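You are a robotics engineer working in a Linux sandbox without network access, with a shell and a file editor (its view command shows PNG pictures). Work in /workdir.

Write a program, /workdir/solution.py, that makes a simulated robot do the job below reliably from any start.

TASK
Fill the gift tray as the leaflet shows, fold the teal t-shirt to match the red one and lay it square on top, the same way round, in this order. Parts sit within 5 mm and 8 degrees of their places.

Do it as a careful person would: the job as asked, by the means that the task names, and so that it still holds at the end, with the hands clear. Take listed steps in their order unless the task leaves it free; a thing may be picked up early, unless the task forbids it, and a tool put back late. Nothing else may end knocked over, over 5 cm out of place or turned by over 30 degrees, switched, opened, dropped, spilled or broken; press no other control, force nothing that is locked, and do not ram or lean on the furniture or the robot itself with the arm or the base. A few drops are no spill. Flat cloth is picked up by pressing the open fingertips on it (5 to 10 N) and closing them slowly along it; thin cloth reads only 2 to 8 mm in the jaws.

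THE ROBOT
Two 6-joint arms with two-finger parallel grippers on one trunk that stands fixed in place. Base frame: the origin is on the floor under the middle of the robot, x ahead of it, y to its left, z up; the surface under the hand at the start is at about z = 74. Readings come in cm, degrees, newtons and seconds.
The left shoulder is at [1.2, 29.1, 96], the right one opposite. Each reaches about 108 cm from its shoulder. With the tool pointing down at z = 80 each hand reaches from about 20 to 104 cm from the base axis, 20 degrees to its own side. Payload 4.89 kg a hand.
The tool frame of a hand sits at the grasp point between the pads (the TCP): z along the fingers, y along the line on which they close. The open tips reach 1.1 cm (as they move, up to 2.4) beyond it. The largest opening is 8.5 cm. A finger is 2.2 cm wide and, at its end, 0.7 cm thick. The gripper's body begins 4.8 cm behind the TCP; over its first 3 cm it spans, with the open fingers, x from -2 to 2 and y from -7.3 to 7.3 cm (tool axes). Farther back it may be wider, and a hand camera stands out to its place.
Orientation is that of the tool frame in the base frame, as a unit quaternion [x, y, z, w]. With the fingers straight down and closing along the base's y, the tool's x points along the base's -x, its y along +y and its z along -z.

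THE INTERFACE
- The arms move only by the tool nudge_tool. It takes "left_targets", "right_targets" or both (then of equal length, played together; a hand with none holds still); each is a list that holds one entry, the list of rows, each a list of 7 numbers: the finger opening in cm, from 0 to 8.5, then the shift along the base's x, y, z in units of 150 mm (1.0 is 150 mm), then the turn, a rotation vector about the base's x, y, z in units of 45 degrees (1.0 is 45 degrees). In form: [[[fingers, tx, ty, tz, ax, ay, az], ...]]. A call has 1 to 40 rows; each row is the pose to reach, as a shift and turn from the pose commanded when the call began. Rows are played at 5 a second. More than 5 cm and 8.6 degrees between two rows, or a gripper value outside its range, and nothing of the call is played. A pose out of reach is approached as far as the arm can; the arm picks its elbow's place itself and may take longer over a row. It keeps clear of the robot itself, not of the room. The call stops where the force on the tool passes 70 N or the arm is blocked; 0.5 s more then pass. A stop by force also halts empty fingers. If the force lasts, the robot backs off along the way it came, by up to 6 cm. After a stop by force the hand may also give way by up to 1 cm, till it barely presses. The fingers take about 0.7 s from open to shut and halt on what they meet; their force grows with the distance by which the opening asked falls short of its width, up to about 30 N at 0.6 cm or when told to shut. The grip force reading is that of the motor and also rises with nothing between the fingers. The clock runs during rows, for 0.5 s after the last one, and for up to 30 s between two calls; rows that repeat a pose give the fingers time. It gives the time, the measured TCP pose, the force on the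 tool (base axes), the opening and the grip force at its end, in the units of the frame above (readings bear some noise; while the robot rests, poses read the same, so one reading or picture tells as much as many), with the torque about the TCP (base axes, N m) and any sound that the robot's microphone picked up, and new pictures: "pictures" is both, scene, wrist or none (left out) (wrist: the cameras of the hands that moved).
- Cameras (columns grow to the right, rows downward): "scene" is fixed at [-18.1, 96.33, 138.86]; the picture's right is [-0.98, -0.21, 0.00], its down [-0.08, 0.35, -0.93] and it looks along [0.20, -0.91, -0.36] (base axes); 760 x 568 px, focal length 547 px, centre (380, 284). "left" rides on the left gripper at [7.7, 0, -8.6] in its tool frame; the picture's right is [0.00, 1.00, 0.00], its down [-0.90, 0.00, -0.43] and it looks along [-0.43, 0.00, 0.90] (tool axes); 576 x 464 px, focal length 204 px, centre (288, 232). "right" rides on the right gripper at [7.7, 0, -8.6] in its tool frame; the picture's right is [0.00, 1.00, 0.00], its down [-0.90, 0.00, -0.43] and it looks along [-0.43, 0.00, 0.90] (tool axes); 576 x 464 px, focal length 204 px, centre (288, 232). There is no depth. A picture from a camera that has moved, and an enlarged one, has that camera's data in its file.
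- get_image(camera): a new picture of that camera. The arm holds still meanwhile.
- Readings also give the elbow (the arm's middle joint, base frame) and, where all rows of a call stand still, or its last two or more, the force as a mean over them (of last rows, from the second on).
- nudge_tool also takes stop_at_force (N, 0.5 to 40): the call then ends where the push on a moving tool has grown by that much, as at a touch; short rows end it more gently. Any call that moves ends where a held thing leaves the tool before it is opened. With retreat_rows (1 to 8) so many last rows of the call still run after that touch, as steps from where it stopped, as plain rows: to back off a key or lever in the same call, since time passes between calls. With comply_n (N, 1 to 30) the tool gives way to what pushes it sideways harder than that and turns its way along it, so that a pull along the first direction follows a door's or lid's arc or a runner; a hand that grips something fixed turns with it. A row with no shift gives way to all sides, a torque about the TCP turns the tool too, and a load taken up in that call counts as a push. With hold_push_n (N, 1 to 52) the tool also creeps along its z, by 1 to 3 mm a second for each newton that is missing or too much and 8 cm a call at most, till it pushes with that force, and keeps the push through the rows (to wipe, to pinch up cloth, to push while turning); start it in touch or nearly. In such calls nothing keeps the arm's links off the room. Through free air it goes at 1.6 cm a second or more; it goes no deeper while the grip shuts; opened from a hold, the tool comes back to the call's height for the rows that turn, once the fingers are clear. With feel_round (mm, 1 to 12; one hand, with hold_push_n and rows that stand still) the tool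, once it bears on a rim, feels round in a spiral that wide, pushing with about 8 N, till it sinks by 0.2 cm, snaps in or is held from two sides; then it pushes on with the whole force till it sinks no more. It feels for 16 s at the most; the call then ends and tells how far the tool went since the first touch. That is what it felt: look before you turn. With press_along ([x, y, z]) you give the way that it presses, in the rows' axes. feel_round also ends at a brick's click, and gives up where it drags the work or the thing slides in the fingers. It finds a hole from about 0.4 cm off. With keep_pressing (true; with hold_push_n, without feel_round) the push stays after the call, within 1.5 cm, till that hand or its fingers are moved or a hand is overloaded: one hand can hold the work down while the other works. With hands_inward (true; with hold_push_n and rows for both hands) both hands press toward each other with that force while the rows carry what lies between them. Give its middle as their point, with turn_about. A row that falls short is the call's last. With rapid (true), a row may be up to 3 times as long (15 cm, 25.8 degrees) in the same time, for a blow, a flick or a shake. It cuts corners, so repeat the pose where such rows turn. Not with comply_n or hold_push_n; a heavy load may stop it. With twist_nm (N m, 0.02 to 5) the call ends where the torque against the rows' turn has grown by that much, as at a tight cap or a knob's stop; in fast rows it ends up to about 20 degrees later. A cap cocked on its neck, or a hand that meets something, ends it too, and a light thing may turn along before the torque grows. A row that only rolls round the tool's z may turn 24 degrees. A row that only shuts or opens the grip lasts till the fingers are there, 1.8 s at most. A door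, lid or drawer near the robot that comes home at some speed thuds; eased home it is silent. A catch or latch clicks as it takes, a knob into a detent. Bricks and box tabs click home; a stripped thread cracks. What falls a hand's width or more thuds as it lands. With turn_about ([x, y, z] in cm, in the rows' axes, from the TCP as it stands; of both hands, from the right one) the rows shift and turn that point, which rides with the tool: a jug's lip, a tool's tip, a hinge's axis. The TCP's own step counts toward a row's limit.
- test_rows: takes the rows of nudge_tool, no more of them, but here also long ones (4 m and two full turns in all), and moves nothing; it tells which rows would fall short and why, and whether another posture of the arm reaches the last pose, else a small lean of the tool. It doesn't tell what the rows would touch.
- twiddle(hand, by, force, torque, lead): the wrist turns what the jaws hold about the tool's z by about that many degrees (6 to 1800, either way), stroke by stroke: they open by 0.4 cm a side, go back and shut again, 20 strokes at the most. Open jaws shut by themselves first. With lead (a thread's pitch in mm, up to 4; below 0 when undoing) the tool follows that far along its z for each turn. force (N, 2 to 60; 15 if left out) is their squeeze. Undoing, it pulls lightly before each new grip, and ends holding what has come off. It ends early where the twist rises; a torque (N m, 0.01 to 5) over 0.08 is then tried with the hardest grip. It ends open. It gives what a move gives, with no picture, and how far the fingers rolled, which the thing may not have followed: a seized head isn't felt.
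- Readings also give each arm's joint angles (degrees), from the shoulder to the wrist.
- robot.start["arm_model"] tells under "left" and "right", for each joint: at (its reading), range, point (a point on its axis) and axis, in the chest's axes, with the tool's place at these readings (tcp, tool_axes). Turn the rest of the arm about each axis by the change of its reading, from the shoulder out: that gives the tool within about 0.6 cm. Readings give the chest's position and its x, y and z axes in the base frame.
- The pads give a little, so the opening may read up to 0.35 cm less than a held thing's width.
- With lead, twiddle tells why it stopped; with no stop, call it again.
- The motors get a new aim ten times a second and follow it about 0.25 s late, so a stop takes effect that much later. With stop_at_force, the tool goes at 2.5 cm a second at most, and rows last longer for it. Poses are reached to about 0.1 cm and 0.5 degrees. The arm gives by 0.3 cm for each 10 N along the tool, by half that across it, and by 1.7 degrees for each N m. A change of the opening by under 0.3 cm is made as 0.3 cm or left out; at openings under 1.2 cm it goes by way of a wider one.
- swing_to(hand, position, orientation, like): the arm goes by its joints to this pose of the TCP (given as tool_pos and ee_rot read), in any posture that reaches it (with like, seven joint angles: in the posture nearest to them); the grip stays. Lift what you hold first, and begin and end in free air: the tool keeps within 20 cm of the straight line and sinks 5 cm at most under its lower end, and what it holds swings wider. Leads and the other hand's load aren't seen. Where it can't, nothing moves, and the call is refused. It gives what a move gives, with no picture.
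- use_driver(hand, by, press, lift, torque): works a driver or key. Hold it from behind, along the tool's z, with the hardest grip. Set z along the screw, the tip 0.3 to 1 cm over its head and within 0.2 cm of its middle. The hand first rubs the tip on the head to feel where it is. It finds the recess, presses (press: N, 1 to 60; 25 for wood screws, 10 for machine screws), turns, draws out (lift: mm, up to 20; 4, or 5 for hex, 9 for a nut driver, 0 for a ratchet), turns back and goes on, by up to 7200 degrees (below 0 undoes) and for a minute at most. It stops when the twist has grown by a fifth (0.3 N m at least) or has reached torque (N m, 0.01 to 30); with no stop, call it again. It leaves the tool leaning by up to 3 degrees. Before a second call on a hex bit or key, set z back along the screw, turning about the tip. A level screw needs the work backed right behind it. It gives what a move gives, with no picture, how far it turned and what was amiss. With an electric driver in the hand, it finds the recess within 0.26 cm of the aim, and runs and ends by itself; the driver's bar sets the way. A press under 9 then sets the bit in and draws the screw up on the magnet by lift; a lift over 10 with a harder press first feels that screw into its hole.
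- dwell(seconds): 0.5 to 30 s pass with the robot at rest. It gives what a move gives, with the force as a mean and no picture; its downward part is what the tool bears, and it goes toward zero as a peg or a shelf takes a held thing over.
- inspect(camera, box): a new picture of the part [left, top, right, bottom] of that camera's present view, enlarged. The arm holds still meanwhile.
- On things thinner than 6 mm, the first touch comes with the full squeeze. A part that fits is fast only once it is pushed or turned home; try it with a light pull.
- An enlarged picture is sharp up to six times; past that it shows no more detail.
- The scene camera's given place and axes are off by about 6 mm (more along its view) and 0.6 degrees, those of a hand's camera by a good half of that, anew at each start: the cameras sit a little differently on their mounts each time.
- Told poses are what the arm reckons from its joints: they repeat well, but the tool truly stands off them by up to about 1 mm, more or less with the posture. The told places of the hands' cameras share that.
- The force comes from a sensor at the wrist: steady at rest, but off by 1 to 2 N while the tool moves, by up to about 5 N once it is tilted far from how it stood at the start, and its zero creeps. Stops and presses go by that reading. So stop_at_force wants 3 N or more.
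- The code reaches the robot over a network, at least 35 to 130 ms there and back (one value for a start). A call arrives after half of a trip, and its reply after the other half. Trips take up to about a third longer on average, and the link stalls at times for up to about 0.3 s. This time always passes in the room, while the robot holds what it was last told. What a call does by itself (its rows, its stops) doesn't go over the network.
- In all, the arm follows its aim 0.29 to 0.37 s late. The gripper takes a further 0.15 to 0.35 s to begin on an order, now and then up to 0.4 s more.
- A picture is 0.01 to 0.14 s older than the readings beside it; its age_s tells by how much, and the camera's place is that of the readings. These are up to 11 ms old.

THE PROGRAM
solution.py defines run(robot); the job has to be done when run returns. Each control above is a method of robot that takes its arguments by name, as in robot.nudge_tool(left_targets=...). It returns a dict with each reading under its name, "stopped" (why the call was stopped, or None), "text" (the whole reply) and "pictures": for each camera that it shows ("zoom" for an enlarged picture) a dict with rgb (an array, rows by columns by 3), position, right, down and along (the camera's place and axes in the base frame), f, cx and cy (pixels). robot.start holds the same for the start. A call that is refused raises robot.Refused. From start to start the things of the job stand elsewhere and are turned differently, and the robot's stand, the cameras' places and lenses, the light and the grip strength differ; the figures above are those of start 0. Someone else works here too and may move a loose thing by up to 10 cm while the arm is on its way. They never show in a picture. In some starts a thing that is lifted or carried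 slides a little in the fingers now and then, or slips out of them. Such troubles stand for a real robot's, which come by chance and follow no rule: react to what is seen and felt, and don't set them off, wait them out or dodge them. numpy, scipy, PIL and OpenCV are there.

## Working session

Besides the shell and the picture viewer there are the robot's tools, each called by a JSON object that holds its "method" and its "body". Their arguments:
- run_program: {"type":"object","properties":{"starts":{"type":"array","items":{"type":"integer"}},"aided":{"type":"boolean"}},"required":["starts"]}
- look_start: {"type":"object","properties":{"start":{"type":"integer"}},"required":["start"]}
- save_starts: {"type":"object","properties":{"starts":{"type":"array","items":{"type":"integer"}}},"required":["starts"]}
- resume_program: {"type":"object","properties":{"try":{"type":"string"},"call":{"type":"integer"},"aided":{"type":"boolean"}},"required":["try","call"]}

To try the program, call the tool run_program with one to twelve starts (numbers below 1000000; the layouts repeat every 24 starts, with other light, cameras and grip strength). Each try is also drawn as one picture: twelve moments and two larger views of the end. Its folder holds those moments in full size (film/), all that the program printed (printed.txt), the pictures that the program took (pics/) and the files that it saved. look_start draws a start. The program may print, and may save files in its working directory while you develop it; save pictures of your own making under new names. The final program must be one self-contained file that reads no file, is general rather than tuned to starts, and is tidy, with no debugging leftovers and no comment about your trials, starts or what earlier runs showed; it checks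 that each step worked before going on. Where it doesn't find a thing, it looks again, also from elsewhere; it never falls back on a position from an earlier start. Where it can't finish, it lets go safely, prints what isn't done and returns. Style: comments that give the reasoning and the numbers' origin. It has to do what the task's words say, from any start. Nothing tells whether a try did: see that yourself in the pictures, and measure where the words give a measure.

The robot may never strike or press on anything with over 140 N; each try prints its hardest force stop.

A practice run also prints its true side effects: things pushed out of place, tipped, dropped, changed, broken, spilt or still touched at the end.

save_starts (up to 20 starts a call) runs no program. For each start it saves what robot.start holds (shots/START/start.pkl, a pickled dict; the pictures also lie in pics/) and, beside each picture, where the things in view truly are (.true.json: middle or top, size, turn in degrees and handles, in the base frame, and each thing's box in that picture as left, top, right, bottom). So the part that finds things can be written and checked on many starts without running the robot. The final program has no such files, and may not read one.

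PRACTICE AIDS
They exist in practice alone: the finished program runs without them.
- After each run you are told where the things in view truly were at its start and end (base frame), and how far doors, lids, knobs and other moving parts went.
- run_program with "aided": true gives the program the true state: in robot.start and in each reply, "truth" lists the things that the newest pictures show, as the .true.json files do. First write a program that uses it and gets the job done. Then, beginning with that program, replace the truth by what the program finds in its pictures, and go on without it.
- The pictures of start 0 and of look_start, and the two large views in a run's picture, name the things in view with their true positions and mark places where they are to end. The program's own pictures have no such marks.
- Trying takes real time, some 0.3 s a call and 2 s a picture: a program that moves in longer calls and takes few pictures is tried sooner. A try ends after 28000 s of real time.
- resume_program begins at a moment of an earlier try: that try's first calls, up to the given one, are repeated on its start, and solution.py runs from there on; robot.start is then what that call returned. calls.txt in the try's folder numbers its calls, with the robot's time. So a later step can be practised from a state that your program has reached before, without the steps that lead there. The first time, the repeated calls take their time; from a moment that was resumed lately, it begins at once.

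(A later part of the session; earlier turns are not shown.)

```bash
cd /workdir; ls; ls src dev runs; cat src/a_base.py
```

```text
dev
pics
runs
shots
solution.py
src
start0
tmp
dev:
common.py
e1.py
e2.py
e3.py
e4.py
e5.py
e6.py
e7.py
harness.py
kin.py
lib0.py
mock.py
mont.py
p1.py
tail.py
viz.py

runs:
004_start0
005_start3
005_start4
005_start6
006_start0
007_start0
008_start0
010_start11
010_start13
010_start16
010_start2
010_start7
011_start0
011_start12
011_start13
011_start15
011_start19
011_start21
011_start4
011_start9
013_start5

src:
a_base.py
b_tray.py
c_fill.py
d_shirt.py
"""Fill the gift tray, then fold the teal t-shirt and lay it on the red one.

Lengths are in cm, angles in degrees, places in the base frame.  Everything is
found with the two hand cameras, since the fixed camera is often blocked.
"""
import cv2
import numpy as np
from scipy import ndimage
from scipy.optimize import least_squares
from scipy.spatial import cKDTree
from scipy.spatial.transform import Rotation

TABLE = 74.0                                   # given height of the table top
SIDE = {'left': 1, 'right': -1}                # sign of y on each hand's side
OTHER = {'left': 'right', 'right': 'left'}
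ARM_FOOT = {'left': (6.0, 42.0), 'right': (6.0, -42.0)}   # first joint's axis, from the arm model
UPRIGHT_REACH = 90.0     # the arm model gives 92.6 from that axis with the fingers straight down
OPEN = 8.5
CAMERA_ARM = 7.7         # the camera stands this far behind the fingers of an upright hand


class GiveUp(Exception):
    """A step cannot be finished; the text says why."""


def unit(angle):
    return np.array([np.cos(np.radians(angle)), np.sin(np.radians(angle))])


def bearing(vector):
    return float(np.degrees(np.arctan2(vector[1], vector[0])))


def wrap(angle, period=360):
    return (angle + period / 2) % period - period / 2


def turned(points, angle):
    c, s = unit(angle)
    return np.asarray(points, float) @ np.array([[c, s], [-s, c]])


def placed(points, frame):
    """Points of a plane frame (x, y, turn) in the base frame."""
    return turned(points, frame[2]) + frame[:2]


def local(points, frame):
    return turned(np.asarray(points, float) - frame[:2], -frame[2])


def at_height(points, z):
    points = np.asarray(points, float)
    return np.concatenate([points, np.broadcast_to(z, points.shape[:-1])[..., None]], -1)


def norm(vectors):
    return np.linalg.norm(vectors, axis=-1)


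# ------------------------------------------------------------------ moving

def tip_length(opening):
    """How far the fingertips reach past the TCP: they swing on a linkage (felt on the table)."""
    return float(np.interp(opening, [0, 2, 4, 6, OPEN], [2.45, 2.48, 2.31, 1.93, 1.16]))


def pose(xyz, yaw, opening, lean=(0, 0)):
    """A hand's pose.  At yaw 0 the jaws close along y and the camera is on the robot's side;
    lean is the direction and angle by which the fingers point away from straight down."""
    return np.array([*xyz, yaw, *lean, opening], float)


def leaning(lean):
    return Rotation.from_rotvec([lean[1], -lean[0], 0], degrees=True)


def rotation(p):
    return leaning(p[4:6]) * Rotation.from_euler('z', p[3], degrees=True) * Rotation.from_quat([0, 1, 0, 0])


def changed(p, up=0.0, opening=None):
    return pose(p[:3] + (0, 0, up), p[3], p[6] if opening is None else opening, p[4:6])


def radius(hand, xy):
    return float(norm(np.subtract(xy[:2], ARM_FOOT[hand])))


def outward(hand, xy):
    return bearing(np.subtract(xy[:2], ARM_FOOT[hand]))


class Rig:
    """The robot, driven in absolute poses."""
    MAX_ROWS, MAX_TURN = 40, 8.3               # the interface allows 40 rows of 8.6 degrees

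    def __init__(self, robot):
        self.robot, self.now = robot, robot.start
        self.aim = {h: pose((0, 0, 0), 0, OPEN) for h in SIDE}
        self.mount = {h: np.zeros(6) for h in SIDE}      # error of each camera's told place
        for hand in SIDE:
            self.sync(hand)

    def force(self, hand):
        return np.array(self.now[hand + '_ft_force'], float)

    def opening(self, hand):
        return self.now[hand + '_opening']

    def sync(self, hand):
        """Take the measured pose as the commanded one."""
        turn = Rotation.from_quat(self.now[hand + '_ee_rot'])
        along = turn.apply([0, 0, 1])
        lean = unit(bearing(along)) * np.degrees(np.arccos(np.clip(-along[2], -1, 1)))
        yaw = bearing((leaning(lean).inv() * turn).apply([-1, 0, 0]))
        old = self.aim[hand]
        self.aim[hand] = pose(self.now[hand + '_tool_pos'], old[3] + wrap(yaw - old[3]), old[6], lean)

    def play(self, rows, **options):
        """Play {hand: [pose, ...]}, one pose a row.  False if the motion was cut short."""
        for first in range(0, max(map(len, rows.values())), self.MAX_ROWS):
            targets = {}
            for hand, poses in rows.items():
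                start, chunk = self.aim[hand], poses[first:first + self.MAX_ROWS]
                back = rotation(start).inv()
                targets[hand + '_targets'] = [[
                    [float(np.clip(p[6], 0, OPEN)), *((p[:3] - start[:3]) / 15).tolist(),
                     *((rotation(p) * back).as_rotvec(degrees=True) / 45).tolist()] for p in chunk]]
            self.now = self.robot.nudge_tool(**targets, **options)
            short = self.now['stopped'] or any('out of reach' in key for key in self.now)
            for hand, poses in rows.items():
                before, self.aim[hand] = self.aim[hand], poses[:first + self.MAX_ROWS][-1].copy()
                if short:
                    self.aim[hand][3] = (before[3] + self.aim[hand][3]) / 2
                    self.sync(hand)
            if short:
                return False
        return True

    def move(self, goals, step=4.5, hold=0, **options):
        """Go through {hand: pose or [pose, ...]}; both hands pass their n-th poses together."""
        goals = {h: np.atleast_2d(g) for h, g in goals.items()}
        rows = {h: [self.aim[h]] for h in goals}
        for k in range(max(map(len, goals.values()))):
            ends = {h: g[min(k, len(g) - 1)] for h, g in goals.items()}
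            spans = [ends[h] - rows[h][-1] for h in goals]
            count = int(np.ceil(max(max(norm(d[:3]) / step, self.sweep(d) / self.MAX_TURN, 1) for d in spans)))
            for hand in goals:
                leg = np.linspace(rows[hand][-1], ends[hand], count + 1)[1:]
                leg[:, 6] = ends[hand][6]
                rows[hand] += list(leg)
        return self.play({h: r[1:] + [r[-1]] * hold for h, r in rows.items()}, **options)

    @staticmethod
    def sweep(span):
        """Upper bound of the turn that a change of yaw and lean makes."""
        return abs(span[3]) + norm(span[4:6])

    def look(self, hand, box=None):
        if norm(self.force(hand)) < 4:         # free and at rest, so the reading is the true aim
            self.sync(hand)
        if box is None:
            return View(self.robot.get_image(camera=hand)['pictures'][hand], self.mount[hand])
        return View(self.robot.inspect(camera=hand, box=box)['pictures']['zoom'], self.mount[hand])

    def zoom(self, hand, view, points):
        """An enlarged picture of the part of a view that holds these points."""
        pixels = view.project(points)
        size = np.array(view.rgb.shape[1::-1])
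        half = np.minimum((np.ptp(pixels, axis=0) / size).max(), 1) * size / 2
        middle = np.clip((pixels.min(0) + pixels.max(0)) / 2, half, size - half)
        return self.look(hand, [int(v) for v in (*(middle - half), *(middle + half))])


# ------------------------------------------------------------------ seeing

class View:
    """A picture with its camera, corrected by the camera's mounting error."""

    def __init__(self, picture, mount):
        self.picture, self.rgb = picture, picture['rgb']
        told = np.column_stack([picture[k] for k in ('right', 'down', 'along')])
        self.place = np.asarray(picture['position']) + told @ mount[:3]
        self.axes = told @ Rotation.from_rotvec(mount[3:], degrees=True).as_matrix()
        self.focal, self.centre = picture['f'], np.array([picture['cx'], picture['cy']]) - 0.5

    def project(self, points):
        seen = (np.asarray(points, float) - self.place) @ self.axes
        return self.centre + self.focal * seen[..., :2] / np.maximum(seen[..., 2:], 0.1)

    def ground(self, pixels, z):
        """Where the rays of these pixels meet the height z."""
        rays = at_height((np.asarray(pixels, float) - self.centre) / self.focal, 1.0) @ self.axes.T
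        length = (z - self.place[2]) / np.minimum(rays[..., 2], -0.05)
        return self.place[:2] + rays[..., :2] * length[..., None]

    def sample(self, image, points, outside=0.0):
        """Values of an image of this view at a two-dimensional array of points."""
        pixels = self.project(points).astype(np.float32)
        return cv2.remap(image, pixels[..., 0], pixels[..., 1], cv2.INTER_LINEAR,
                         borderMode=cv2.BORDER_CONSTANT, borderValue=(outside,) * 4)

    def colours(self):
        """Hue angle, strength and red brightness of each pixel, relative to the grey table.

        Logarithms of channel ratios do not change with shade, and a colour cast only shifts them.
        """
        logs = np.log(cv2.GaussianBlur(self.rgb, (3, 3), 0.6).astype(np.float32) + 4)
        red, blue = logs[..., 0] - logs[..., 1], logs[..., 2] - logs[..., 1]
        grey = np.hypot(red - 0.05, blue + 0.08) < 0.3
        if grey.any():
            grey &= logs[..., 1] >= np.median(logs[..., 1][grey])
            red, blue = red - np.median(red[grey]), blue - np.median(blue[grey])
            logs = logs - np.median(logs[..., 1][grey])
        return np.degrees(np.arctan2(blue, red)), np.hypot(red, blue), logs[..., 0]

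    def mask(self, colour):
        hue, spread, least = COLOURS[colour]
        angle, strength, _ = self.colours()
        return ((abs(wrap(angle - hue)) < spread) & (strength > least)).astype(np.uint8)


# Hue, its spread and least strength, as View.colours measures them on the things themselves.
# Card and floor have a hue of -53 and a strength under 0.48, which the limits leave out.
COLOURS = {'yellow': (-76, 15, 0.62), 'purple': (50, 28, 0.3), 'green': (-124, 20, 0.4),
           'rust': (-33, 14, 0.44), 'red': (-3, 14, 0.55), 'teal': (178, 30, 0.45)}


def grid(centre, half, cell):
    """Points of a top view; its rows run along x and its columns along y."""
    xs, ys = (np.arange(-h, h + cell / 2, cell) + c for c, h in zip(centre, np.broadcast_to(half, 2)))
    return np.stack(np.meshgrid(xs, ys, indexing='ij'), -1)


def blobs(mask):
    """The connected patches of a mask, largest first."""
    count, labels, stats, _ = cv2.connectedComponentsWithStats(mask.astype(np.uint8))
    return [labels == k for k in 1 + np.argsort(-stats[1:count, cv2.CC_STAT_AREA])[:12]]


def ring(centre, size, z):
    return at_height(np.array([unit(a) for a in range(0, 360, 30)]) * size + centre[:2], z)
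```

```bash
cd /workdir; cat src/b_tray.py
```

```text
# ------------------------------------------------------------------ the tray and its parts

# The tray's frame has its origin in the tray's middle and x towards the shirts' collars.
# These sizes are measured in top views of the tray.
TRAY_HALF = np.array([19.25, 12.5])
INSERT_TOP, POCKET_FLOOR, RIM_TOP = TABLE + 4.2, TABLE + 3.6, TABLE + 4.5
INSERT_MIDDLE, INSERT_END = np.array([-13.3, 0.0]), -7.5
PILE_MIDDLE, PILE_SIZE, PILE_TOP = np.array([5.5, 0.0]), np.array([22.9, 18.9]), TABLE + 2.45

ANGLES = np.arange(0, 360, 5)
CIRCLE = np.array([unit(a) for a in ANGLES])
# Outlines from above.  A part's x axis points to the purse's stud or to the strap's outer end.
BANGLE = 2.65 * CIRCLE
PURSE = np.array([np.sign(c) * (1.55, 2.45) + 0.35 * c for c in turned(CIRCLE, 2.5)])
COIL_AXIS = np.array([-0.11, 0.11])            # the spiral's axis is off the middle of its outline
COIL = CIRCLE * (2.72 - 0.46 * (-ANGLES[:, None] % 360) / 360) + COIL_AXIS


class Part:
    """A kind of part, and the pocket and turn that the leaflet gives it."""

    def __init__(self, name, colour, outline, height, pocket, pocket_size, turn):
        self.name, self.colour, self.outline, self.height = name, colour, outline, height
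        self.pocket, self.pocket_size, self.turn = np.array(pocket), np.array(pocket_size), turn

    def home(self, tray):
        return np.array([*placed(self.pocket, tray), tray[2] + (self.turn or 0)])


# The leaflet's step 2 fills the back row and its step 3 the front row.
PARTS = [Part('purple bracelet', 'purple', BANGLE, 1.8, (-11.15, -8.65), (5.72, 5.72), None),
         Part('leather strap', 'rust', COIL, 2.2, (-11.15, 0), (5.72, 5.72), 90),
         Part('yellow bracelet', 'yellow', BANGLE, 1.8, (-11.15, 8.65), (5.72, 5.72), None),
         Part('red purse', 'rust', PURSE, 1.9, (-16.58, -4.63), (4.14, 6.04), 180),
         Part('green purse', 'green', PURSE, 1.9, (-16.58, 4.63), (4.14, 6.04), 180)]


def insert_edges():
    """Short pieces of the insert's edges: middle, direction to the pale side, and is it a pocket's."""
    pieces = []
    for part in PARTS:
        for out in (np.array(d) for d in ((1, 0), (-1, 0), (0, 1), (0, -1))):
            for along in (-0.22, 0.22):
                pieces.append((*(part.pocket + (out / 2 + along * out[::-1]) * part.pocket_size), *out, 1))
    for y in np.linspace(-10, 10, 7):
        pieces += [(INSERT_END, y, -1, 0, 0), (0.25 - TRAY_HALF[0], y, 1, 0, 0)]
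    for x in np.linspace(-17, -10, 4):
        pieces += [(x, side * (TRAY_HALF[1] - 0.25), 0, -side, 0) for side in (1, -1)]
    pieces = np.array(pieces)
    return pieces[:, :2], pieces[:, 2:4], pieces[:, 4] > 0


EDGE_MIDDLES, EDGE_NORMALS, EDGE_OF_POCKET = insert_edges()


def edge_contrast(view, tray, offsets):
    """For each edge piece and offset across it, how much paler its pale side is."""
    pale = np.log(cv2.GaussianBlur(view.rgb[..., 2], (3, 3), 0.7).astype(np.float32) + 8)
    tint = view.colours()[1]
    across = EDGE_MIDDLES[:, None] + offsets[:, None] * EDGE_NORMALS[:, None]

    def mean(image, shift):
        rows = [across + shift * EDGE_NORMALS[:, None] + along * EDGE_NORMALS[:, None, ::-1]
                for along in np.linspace(-0.7, 0.7, 7)]
        return np.mean([view.sample(image, at_height(placed(r, tray), INSERT_TOP), np.nan) for r in rows], 0)

    contrast = np.nan_to_num(mean(pale, 0.07) - mean(pale, -0.07))
    # A part that stands in the way has an edge too, but one side of it is coloured.
    hidden = (mean(tint, 0.25) > 0.25) | (EDGE_OF_POCKET[:, None] & (mean(tint, -0.15) > 0.4))
    return np.where(hidden, 0, np.minimum(contrast, 1.5))


def seek_insert(view, tray):
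    """The tray's frame near a rough one: where most of the insert's edges agree."""
    offsets = np.arange(-3.5, 3.51, 0.05)
    shifts = grid((0, 0), 2.5, 0.1).reshape(-1, 2)
    columns = np.rint((shifts @ EDGE_NORMALS.T - offsets[0]) / 0.05).astype(int)
    best = -1, tray
    for turn in tray[2] + np.arange(-8, 8.1, 2):
        frame = np.array([*(placed(INSERT_MIDDLE, tray) - turned(INSERT_MIDDLE, turn)), turn])
        contrast = ndimage.maximum_filter1d(np.clip(edge_contrast(view, frame, offsets), 0, 0.25), 5)
        scores = contrast[np.arange(len(contrast)), columns].sum(1)
        if scores.max() > best[0]:
            best = scores.max(), np.array([*placed(shifts[scores.argmax()], frame), turn])
    return best[1]


def fit_insert(views, tray, mount, calibrate=False):
    """Fit the tray's frame to the insert's edges, and with views from several sides the
    camera's mounting error too.  Returns both and the share of edge pieces that fit."""
    state = np.concatenate([tray, mount])
    free = 9 if calibrate else 3
    for window in (0.7, 0.4, 0.25):
        offsets, found = np.arange(-window, window, 0.02), []
        for view in views:
            view = View(view.picture, state[3:])
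            contrast = edge_contrast(view, state[:3], offsets)
            seen = contrast.max(1) > 0.08
            points = EDGE_MIDDLES + offsets[contrast.argmax(1)][:, None] * EDGE_NORMALS
            found.append((view, seen, view.project(at_height(placed(points[seen], state[:3]), INSERT_TOP))))

        def misfit(values):
            trial = np.concatenate([values, state[free:]])
            gaps = [((local(View(view.picture, trial[3:]).ground(pixels, INSERT_TOP), trial[:3])
                      - EDGE_MIDDLES[seen]) * EDGE_NORMALS[seen]).sum(1) / 0.06 for view, seen, pixels in found]
            return np.concatenate(gaps + [trial[3:] / 0.4])    # mounts are off by about 0.4 cm and degrees

        fit = least_squares(misfit, state[:free], loss='soft_l1')
        state[:free] = fit.x
    return state[:3], state[3:], np.sum(abs(fit.fun[:-6]) < 2) / len(views) / len(EDGE_MIDDLES)


def find_pile(view):
    """A rough frame of the tray from the red shirt in it, or None."""
    points, cell = grid((88, -40), (30, 50), 0.25), 0.25
    red = view.sample(view.mask('red'), at_height(points, PILE_TOP))
    for blob in blobs(cv2.morphologyEx(red, cv2.MORPH_OPEN, np.ones((5, 5), np.uint8)))[:1]:
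        middle, size, turn = cv2.minAreaRect(points[blob].astype(np.float32))
        if blob.sum() * cell ** 2 > 0.6 * PILE_SIZE.prod() and norm(np.sort(size)[::-1] - PILE_SIZE) < 4:
            turn = wrap(turn + (0 if size[0] > size[1] else 90), 180)
            return np.array([*(middle - turned(PILE_MIDDLE, turn)), turn])
    return None


def find_table_edge(view):
    """The x of the table's near edge: the wooden floor is tinted and the table is not."""
    points = grid((64, -18), (12, 18), 0.2)
    tint = np.median(view.sample(view.colours()[1], at_height(points, TABLE), 1.0), axis=1)
    return points[np.argmax(np.cumsum(np.minimum(tint, 0.4) - 0.2)), 0, 0]


def floor_under(xy, tray):
    """The height on which a part at this place stands."""
    x, y = local(xy[:2], tray)
    if abs(x) > TRAY_HALF[0] or abs(y) > TRAY_HALF[1]:
        return TABLE
    if any(norm((x, y) - part.pocket) < 0.45 for part in PARTS):
        return POCKET_FLOOR
    return INSERT_TOP if x < INSERT_END else PILE_TOP


def spot_parts(view, tray, table_edge):
    """Rough places of the parts in a wide view: {part: xy}."""
    points, cell = grid((84, -22), (28, 52), 0.15), 0.15
    in_tray = (abs(local(points, tray)) < TRAY_HALF).all(-1)
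    spots = at_height(points, np.where(in_tray, INSERT_TOP, TABLE) + 1.2)
    brightness = view.sample(view.colours()[2], spots)
    # The red shirt's print, the ribbon reels beyond the tray and the floor have the parts' colours too.
    wrong = ((abs(local(points, tray) - PILE_MIDDLE) < (7, 6)).all(-1)
             | (local(points, tray)[..., 1] < -TRAY_HALF[1] - 6) | (points[..., 0] < table_edge + 0.6))
    best = {}
    for colour in {part.colour for part in PARTS}:
        mask = (view.sample(view.mask(colour) * 255, spots) > 100) & ~wrong
        gap = 5 if colour == 'rust' else 9     # a bracelet's thin ring may show gaps
        mask = cv2.morphologyEx(mask.astype(np.uint8), cv2.MORPH_CLOSE, np.ones((gap, gap), np.uint8))
        for blob in blobs(mask):
            middle, size, _ = cv2.minAreaRect(points[blob].astype(np.float32))
            area = blob.sum() * cell ** 2
            if area < (8 if colour in ('rust', 'green') else 2.5) or min(size) < 3 or max(size) > 9:
                continue
            kinds = [part for part in PARTS if part.colour == colour]
            if colour == 'rust':       # the purse's red is about as bright as the table, the strap's under half
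                kinds = kinds[1:] if np.median(brightness[blob]) > -0.58 else kinds[:1]
            best.setdefault(kinds[0], np.array(middle))
    return best


def fit_part(view, part, guess, floor, strict=True):
    """Fit a part's frame to its outline, from a guess within about 1.5 cm.  None if it isn't there."""
    mask = cv2.morphologyEx(view.mask(part.colour), cv2.MORPH_OPEN, np.ones((2, 2), np.uint8))
    mask[rows, columns] = norm(view.ground(np.c_[columns, rows], floor + part.height * 0.7) - guess[:2]) < 4.8
    patches = blobs(cv2.morphologyEx(mask, cv2.MORPH_CLOSE, np.ones((5, 5), np.uint8)))
    if not patches or patches[0].sum() < 150:
        return None
    top = floor + part.height - 0.1            # the edges are rounded by about 0.1 cm
    hull = cv2.convexHull(np.argwhere(patches[0])[:, ::-1].astype(np.float32))[:, 0]
    extent = (view.ground(hull, top) @ CIRCLE.T).max(0)

    def misfit(values):
        """How far the picture's outline reaches past the model's in each direction."""
        rim = placed(part.outline, values)
        foot = view.ground(view.project(at_height(rim, floor + 0.3)), top)
        return extent - (np.vstack([rim, foot]) @ CIRCLE.T).max(0) - values[3]

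    middle = 2 * extent @ CIRCLE / len(CIRCLE)
    turns = [guess[2]] if len(guess) > 2 else [0] if part.turn is None else range(0, 360, 45)
    fit = min((least_squares(misfit, [*middle, turn, 0], loss='soft_l1', f_scale=0.04, x_scale=[1, 1, 30, 1])
               for turn in turns), key=lambda f: f.cost)
    slack = 1 if strict else 2.5               # a slanting view misses some of the dark sides
    if np.percentile(abs(fit.fun), 70) > 0.1 * slack or abs(fit.x[3]) > 0.25 * slack:
        return None
    frame = np.array([*fit.x[:2], wrap(fit.x[2])])
    if len(guess) == 2 and part.outline is PURSE:
        # The outline is the same both ways round; the brass stud sits 0.9 cm off the middle.
        gold = view.mask('yellow').astype(np.float32)
        studs = [view.sample(gold, at_height(placed(grid((x, 0), 0.5, 0.05), frame), top + 0.2)).mean()
                 for x in (0.9, -0.9)]
        if max(studs) < 0.05:
            return None
        frame[2] += 180 * np.argmax(studs)
    if len(guess) == 2 and part.outline is COIL:
        # The strap's end is a step of one thickness in the outline.
        angles = frame[2] + np.arange(-40, 40, 0.5)
        band = np.array([[unit(a) * r for a in angles] for r in (2.42, 2.48, 2.54)]) + placed(COIL_AXIS, frame)
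        inside = view.sample(mask.astype(np.float32), at_height(band, top + 0.1)).mean(0)
        frame[2] = angles[np.argmax(np.cumsum(inside - 0.5))]
    return frame
```

```bash
cd /workdir; cat src/c_fill.py; cat src/d_shirt.py
```

```text
PARK = {hand: pose((66, 36 * side, 106), 0, OPEN) for hand, side in SIDE.items()}
GRIP_HEIGHT = 1.1      # fingertips above a part's foot: in a pocket they then clear the tray's rim
CARRY_FOOT = RIM_TOP + 2.3                     # clears the tallest part in its pocket by 1 cm


def over(hand, xy, z, yaw=0, opening=OPEN):
    """The upright pose that puts the camera above xy, or as near to it as the arm reaches."""
    tcp = xy[:2] + CAMERA_ARM * unit(yaw)
    tcp -= max(radius(hand, tcp) - (UPRIGHT_REACH - 2), 0) * unit(outward(hand, tcp))
    return pose((*tcp, z), yaw, opening)


class Filler:
    """Finds the tray and puts the parts into it."""

    def __init__(self, rig):
        self.rig, self.tray, self.table_edge = rig, None, None
        self.spots, self.cloth = {}, np.zeros((0, 2))

    def travel(self, hand, goal):
        """Go to a pose by way of a height that is above the tray and the heap of cloth."""
        start = self.rig.aim[hand]
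        level = max(min(start[2], goal[2]), TABLE + 12)
        self.rig.move({hand: [changed(start, max(level - start[2], 0)), changed(goal, max(level - goal[2], 0)), goal]},
                      hold=1)

    def insert_view(self, z, yaw=0):
        middle = placed(INSERT_MIDDLE, self.tray)
        self.travel('right', over('right', middle, z, yaw, self.rig.aim['right'][6]))
        return self.rig.zoom('right', self.rig.look('right'), ring(middle, 15, INSERT_TOP))

    def find_tray(self):
        """Find the tray by the red shirt in it, then exactly by its insert."""
        for place in ((80, -48, 108), (82, -62, 112), (80, -28, 116)):
            self.travel('right', pose(place, 0, self.rig.aim['right'][6]))
            rough = find_pile(self.rig.look('right'))
            if rough is not None:
                self.tray = rough
                if self.refit_tray():
                    return
        raise GiveUp('the tray was not found')

    def refit_tray(self):
        view = self.insert_view(98)
        tray, _, share = fit_insert([view], seek_insert(view, self.tray), self.rig.mount['right'])
        if share > 0.35:
            self.tray = tray
        return share > 0.35

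    def calibrate(self):
        """Views from three sides tell the camera's mounting error, which is more than a pocket's play."""
        for _ in range(3):
            self.find_tray()
            views = [self.insert_view(z, yaw) for z, yaw in ((100, 0), (92, 90), (88, 0), (92, -90))]
            tray, mount, share = fit_insert(views, self.tray, np.zeros(6), calibrate=True)
            if share > 0.55:
                self.tray, self.rig.mount['right'] = tray, mount
                return
        raise GiveUp('the views of the tray do not agree')

    def tray_stayed(self, view):
        """Whether a view at hand still shows the tray where it was; if not, find it anew."""
        tray, _, share = fit_insert([view], self.tray, self.rig.mount['right'])
        if share > 0.22 and norm(placed(INSERT_MIDDLE, tray) - placed(INSERT_MIDDLE, self.tray)) < 0.35:
            return True
        self.follow_tray()
        return False

    def follow_tray(self):
        if not self.refit_tray():
            self.find_tray()

    def survey(self, wanted):
        """Look over the table, from one place after another, until the wanted part shows."""
        for place in ((82, -22, 108), (80, -50, 104), (78, 2, 112), (88, -32, 100), (70, -30, 96)):
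            self.travel('right', pose(place, 0, OPEN))
            view = self.rig.look('right')
            if self.table_edge is None:
                self.table_edge = find_table_edge(view)
            close = self.rig.zoom('right', view, ring(place - np.array([3, 0, 0]), 26, TABLE))
            for seen in (close, view):
                self.spots.update(spot_parts(seen, self.tray, self.table_edge))
            self.cloth = view.ground(np.argwhere(view.mask('teal'))[::9, ::-1], TABLE + 2)
            if wanted in self.spots:
                return self.spots[wanted]
        raise GiveUp(f'the {wanted.name} was not found')

    def measure(self, hand, part, xy):
        """A part's frame, seen from straight above it, or None if it is not there."""
        floor = floor_under(xy, self.tray)
        self.travel(hand, over(hand, xy, floor + 13))
        view = self.rig.zoom(hand, self.rig.look(hand), ring(xy, 4.5, floor + part.height))
        frame = fit_part(view, part, xy[:2], floor)
        if frame is not None and floor_under(frame, self.tray) != floor:
            frame = fit_part(view, part, frame[:2], floor_under(frame, self.tray))
        return frame

    def room(self, part, frame, yaw):
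        """The gap between the open fingers round a part and whatever else stands near, up to 2 cm."""
        things = [ring(xy, 3, 0)[:, :2] for other, xy in self.spots.items() if other is not part] + [self.cloth]
        if floor_under(frame, self.tray) == TABLE:
            # The tray's wall is higher than a part, where the fingers' linkage is 1 cm wider.
            things.append(placed([(x, TRAY_HALF[1] + 1) for x in np.arange(-20, 20.0)], self.tray))
        closing = unit(yaw + 90)
        half = np.ptp(turned(part.outline, frame[2]) @ closing) / 2
        fingers = [frame[:2] + s * (half + 1.2) * closing + t * unit(yaw) for s in (1, -1) for t in (0.8, -0.8)]
        return min(2.0, *(norm(np.vstack(things) - finger).min(initial=9) for finger in fingers))

    def choose_grip(self, hand, part, frame, goal):
        """The hand's yaw for picking and the turn it then makes: most room first, least twist second."""
        if part.outline is PURSE:              # flat sides only
            yaws = wrap(frame[2] + np.arange(0, 360, 90))
        elif part.outline is COIL:             # no pad on the strap's end
            yaws = wrap(frame[2] + np.r_[-50:51:10, 130:231:10])
        else:
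            yaws = np.arange(-90, 91, 10)

        def merit(yaw, turn):
            there = np.array([*goal[:2], frame[2] + turn])
            twist = max(abs(yaw - outward(hand, frame)), abs(yaw + turn - outward(hand, goal)))
            # The wrist turns by 175 degrees either way from about 12 degrees off the outward direction.
            return min(self.room(part, frame, yaw), self.room(part, there, yaw + turn)) - twist / 300 - 9 * (twist > 158)

        turn = wrap(goal[2] - frame[2])
        options = [(yaw, -yaw if part.turn is None else t) for yaw in yaws for t in (turn, turn - 360 * np.sign(turn))]
        return max(options, key=lambda option: merit(*option))

    def carry(self, hand, part, frame, goal_of, floor_there):
        """Pick a part up and set it down at goal_of(); returns None if it was not brought there,
        else whether it went all the way down."""
        rig, floor = self.rig, floor_under(frame, self.tray)
        yaw, turn = self.choose_grip(hand, part, frame, goal_of())
        closing = unit(yaw + 90)
        across = turned(part.outline, frame[2]) @ closing
        width, offset = np.ptp(across), closing * (across.max() + across.min()) / 2
        rise = GRIP_HEIGHT + tip_length(width)
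        grip = pose((*(frame[:2] + offset), floor + rise), yaw, width + 1.6)

        # Someone may have moved the part while the arm came, so look once more from just above.
        self.travel(hand, changed(grip, 3.0))
        again = fit_part(rig.look(hand), part, frame, floor, strict=False)
        if again is None or norm(again[:2] - frame[:2]) > 0.7:
            return None
        if not rig.move({hand: grip}, step=0.5, hold=1, stop_at_force=6):
            return None
        squeeze = width - 0.8                  # 0.6 cm short of the width gives the full grip
        rig.move({hand: changed(grip, opening=squeeze)}, hold=1)

        def held():
            return abs(rig.opening(hand) - width) < 0.6

        def at_goal(foot):
            return pose((*(goal_of()[:2] + turned(offset, turn)), foot + rise), yaw + turn, squeeze)

        foot = max(CARRY_FOOT, floor + 3)
        if held():
            rig.move({hand: [changed(grip, foot - floor, squeeze), at_goal(foot)]}, step=3.5, hold=1)
        if held() and floor_there != TABLE and not self.tray_stayed(rig.look(hand)) and held():
            self.travel(hand, at_goal(foot))
        if not held():
            return None
        rig.move({hand: at_goal(floor_there + 1.6)}, step=1.5, hold=1)
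        down = rig.move({hand: at_goal(floor_there + 0.05)}, step=0.25, hold=1, stop_at_force=4)
        rig.move({hand: changed(rig.aim[hand], opening=width + 1.0)}, hold=2)
        return down

    def hand_over(self, part, xy):
        """Have the left hand bring a part that lies beyond the right hand's reach."""
        taken = np.vstack([self.cloth] + [spot for other, spot in self.spots.items() if other is not part])
        free = max(grid((self.table_edge + 11, 0), (4, 10), 2).reshape(-1, 2), key=lambda p: norm(taken - p).min())
        self.travel('right', PARK['right'])
        frame = self.measure('left', part, xy)
        if frame is not None:
            self.carry('left', part, frame, lambda: np.array([*free, frame[2]]), TABLE)
        self.travel('left', PARK['left'])

    def seated(self, part, frame, down=True):
        """The task allows 5 mm and 8 degrees.  A part that was not felt to go down may ride on the
        pocket's rim, so it passes only well within the pocket's play."""
        if frame is None:
            return False
        play = 0.38 if down else (part.pocket_size - np.ptp(turned(part.outline, part.turn or 0), axis=0)) / 2 - 0.04
        return ((abs(local(frame[:2], self.tray) - part.pocket) < play).all()
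                and (part.turn is None or abs(wrap(frame[2] - part.home(self.tray)[2])) < 5))

    def fit(self, part):
        """Bring one part into its pocket, and look that it sits there."""
        frame = None
        for _ in range(8):
            if frame is None:
                xy = self.spots[part] if part in self.spots else self.survey(part)
                del self.spots[part]
                if radius('right', xy) > UPRIGHT_REACH + 1:
                    self.hand_over(part, xy)
                    continue
                frame = self.measure('right', part, xy)
            if frame is None:
                continue
            down = self.carry('right', part, frame, lambda: part.home(self.tray), POCKET_FLOOR)
            self.follow_tray()
            frame = None if down is None else self.measure('right', part, part.home(self.tray))
            if self.seated(part, frame, down):
                self.spots[part] = frame[:2]
                return
        raise GiveUp(f'the {part.name} is not in its pocket')

    def fill(self):
        self.rig.move({'left': PARK['left']})
        self.calibrate()
        self.survey(PARTS[0])
        for part in PARTS:
            self.fit(part)
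        # A later part may have pushed an earlier one.
        for part in PARTS[:-1]:
            if not self.seated(part, self.measure('right', part, part.home(self.tray))):
                del self.spots[part]
                self.fit(part)


# ------------------------------------------------------------------ seeing the teal shirt

# The shirt's frame has its origin between the collar's two points, y across the shirt and
# x down to the hem.  The pattern is measured in top views of the shirt lying flat.
COLLAR, SHOULDER, SLEEVE, CUFF, ARMPIT, HEM = (np.array(p) for p in (
    (0, 5.1), (4.6, 14.0), (11.7, 25.4), (20.0, 20.1), (18.6, 16.2), (43.3, 15.5)))
HALF_PATTERN = np.array([(1.7, 0), (1.25, 2.8), COLLAR, SHOULDER, SLEEVE, CUFF, ARMPIT, HEM])
CELL = 0.25
CLOTH_GRID = grid((85, 0), (42, 52), CELL)


def resampled(polygon, step):
    """Evenly spaced points round a polygon, and the outward normals there."""
    if cv2.contourArea(polygon.astype(np.float32), oriented=True) < 0:
        polygon = polygon[::-1]
    closed = np.vstack([polygon, polygon[:1]])
    run = np.r_[0, np.cumsum(norm(np.diff(closed, axis=0)))]
    at = np.linspace(0, run[-1], max(int(run[-1] / step), 8), endpoint=False)
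    points = np.column_stack([np.interp(at, run, column) for column in closed.T])
    along = np.roll(points, -1, 0) - np.roll(points, 1, 0)
    return points, along[:, ::-1] * (1, -1) / np.maximum(norm(along), 1e-6)[:, None]


PATTERN, PATTERN_NORMALS = resampled(np.vstack([HALF_PATTERN, HALF_PATTERN[:0:-1] * (1, -1)]), 1.0)


class Cloth:
    """The teal shirt from above: the union of several views, since fingers hide part of each."""

    def __init__(self, views, z=TABLE + 0.4):
        points = at_height(CLOTH_GRID, z)
        teal, self.print = (np.max([v.sample(v.mask(colour) * 255, points) for v in views], 0) > 127
                            for colour in ('teal', 'yellow'))
        patches = blobs(cv2.morphologyEx(teal.astype(np.uint8), cv2.MORPH_CLOSE, np.ones((3, 3), np.uint8)))
        if not patches or patches[0].sum() * CELL ** 2 < 60:
            raise GiveUp('the teal shirt was not found')
        self.mask = ndimage.binary_fill_holes(patches[0])
        self.print &= self.mask
        self.points, self.area = CLOTH_GRID[self.mask], self.mask.sum() * CELL ** 2
        border = max(cv2.findContours(self.mask.astype(np.uint8), cv2.RETR_EXTERNAL, cv2.CHAIN_APPROX_NONE)[0], key=len)
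        border = CLOTH_GRID[border[:, 0, 1], border[:, 0, 0]]
        self.rim, self.normals = resampled(ndimage.gaussian_filter1d(border, 1.2, axis=0, mode='wrap'), 0.5)
        self.tree = cKDTree(self.rim)
        self.nearest = self.tree.query(CLOTH_GRID[::2, ::2])[1]

    def cells(self, points, every=1):
        index = np.rint((points - CLOTH_GRID[0, 0]) / (CELL * every)).astype(int)
        index = np.clip(index, 0, (np.array(self.mask.shape) - 1) // every)
        return index[..., 0], index[..., 1]

    def covers(self, points):
        return self.mask[self.cells(points)]

    def agreement(self, points, normals, slack):
        """For pattern points laid on the table: 1 on an edge that faces the same way, down to 0."""
        index = self.nearest[self.cells(points, 2)]
        gap = points - self.rim[index]
        across = abs((gap * self.normals[index]).sum(-1))
        facing = (normals * self.normals[index]).sum(-1)
        return np.clip(1.5 - across / slack, 0, 1) * np.clip((facing - 0.8) / 0.1, 0, 1) * (norm(gap) < slack + 0.6)

    def settle(self, frame, use):
        """Refine a frame of the pattern on the edges that agree with it."""
        for slack in (1.2, 0.9, 0.7, 0.6):
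            points = placed(PATTERN[use], frame)
            weight = self.agreement(points, turned(PATTERN_NORMALS[use], frame[2]), slack)
            index, middle = self.tree.query(points)[1], points.mean(0)
            normals, arms = self.normals[index], points - middle
            rows = np.c_[normals, (arms[:, 0] * normals[:, 1] - arms[:, 1] * normals[:, 0]) / 20] * weight[:, None]
            gaps = ((self.rim[index] - points) * normals).sum(1) * weight
            step = np.linalg.solve(rows.T @ rows + 0.3 * np.eye(3), rows.T @ gaps)
            turn = np.degrees(step[2] / 20)
            frame = np.array([*(middle + turned(frame[:2] - middle, turn) + step[:2]), frame[2] + turn])
        return frame

    def match(self, use=slice(None)):
        """Lay the pattern on the outline: its frame, and how well each pattern point agrees."""
        mine, span = self.rim[::3], 6          # chords of 9 cm along both outlines are laid on each other
        chords = np.roll(mine, -span, 0) - mine
        theirs = np.roll(PATTERN, -9, 0) - PATTERN
        i, j = np.nonzero(abs(norm(chords)[:, None] - norm(theirs)) < 0.6)
        spin = (chords[i] @ (1, 1j)) / (theirs[j] @ (1, 1j))
        spin /= abs(spin)
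        shift = (mine + chords / 2)[i] @ (1, 1j) - spin * ((PATTERN + theirs / 2)[j] @ (1, 1j))
        points = spin[:, None] * (PATTERN[use][::2] @ (1, 1j)) + shift[:, None]
        normals = spin[:, None] * (PATTERN_NORMALS[use][::2] @ (1, 1j))
        rough = self.agreement(np.stack([points.real, points.imag], -1), np.stack([normals.real, normals.imag], -1), 1.2)
        frames = [self.settle(np.array([shift[k].real, shift[k].imag, np.angle(spin[k], deg=True)]), use)
                  for k in np.argsort(-rough.sum(1))[:40]]
        fits = [self.agreement(placed(PATTERN, f), turned(PATTERN_NORMALS, f[2]), 0.7) for f in frames]
        best = int(np.argmax([fit[use].sum() for fit in fits]))
        return frames[best], fits[best]

    def corners(self):
        """Tips of the outline: place, direction into the cloth, and likeness to a flat corner of the pattern."""
        def legs(count):
            return np.roll(self.rim, count, 0) - self.rim, np.roll(self.rim, -count, 0) - self.rim

        def angle(count):
            back, ahead = legs(count)
            return np.angle((back @ (1, 1j)) / (ahead @ (1, 1j)), deg=True) % 360

        near, far = angle(3), angle(8)
        blunt = near + far
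        tips = np.nonzero((blunt == ndimage.minimum_filter1d(blunt, 11, mode='wrap')) & (far < 140))[0]
        back, ahead = legs(8)
        inward = back / norm(back)[:, None] + ahead / norm(ahead)[:, None]
        # A corner of the cloth is a sharp right angle between straight edges; a fold's end is round.
        likeness = np.clip(1.3 - abs(near - 100) / 35 - abs(far - 93) / 35 - (8 - norm(back) - norm(ahead)), 0, 1)
        return [(self.rim[k], bearing(inward[k]), likeness[k]) for k in tips]
```

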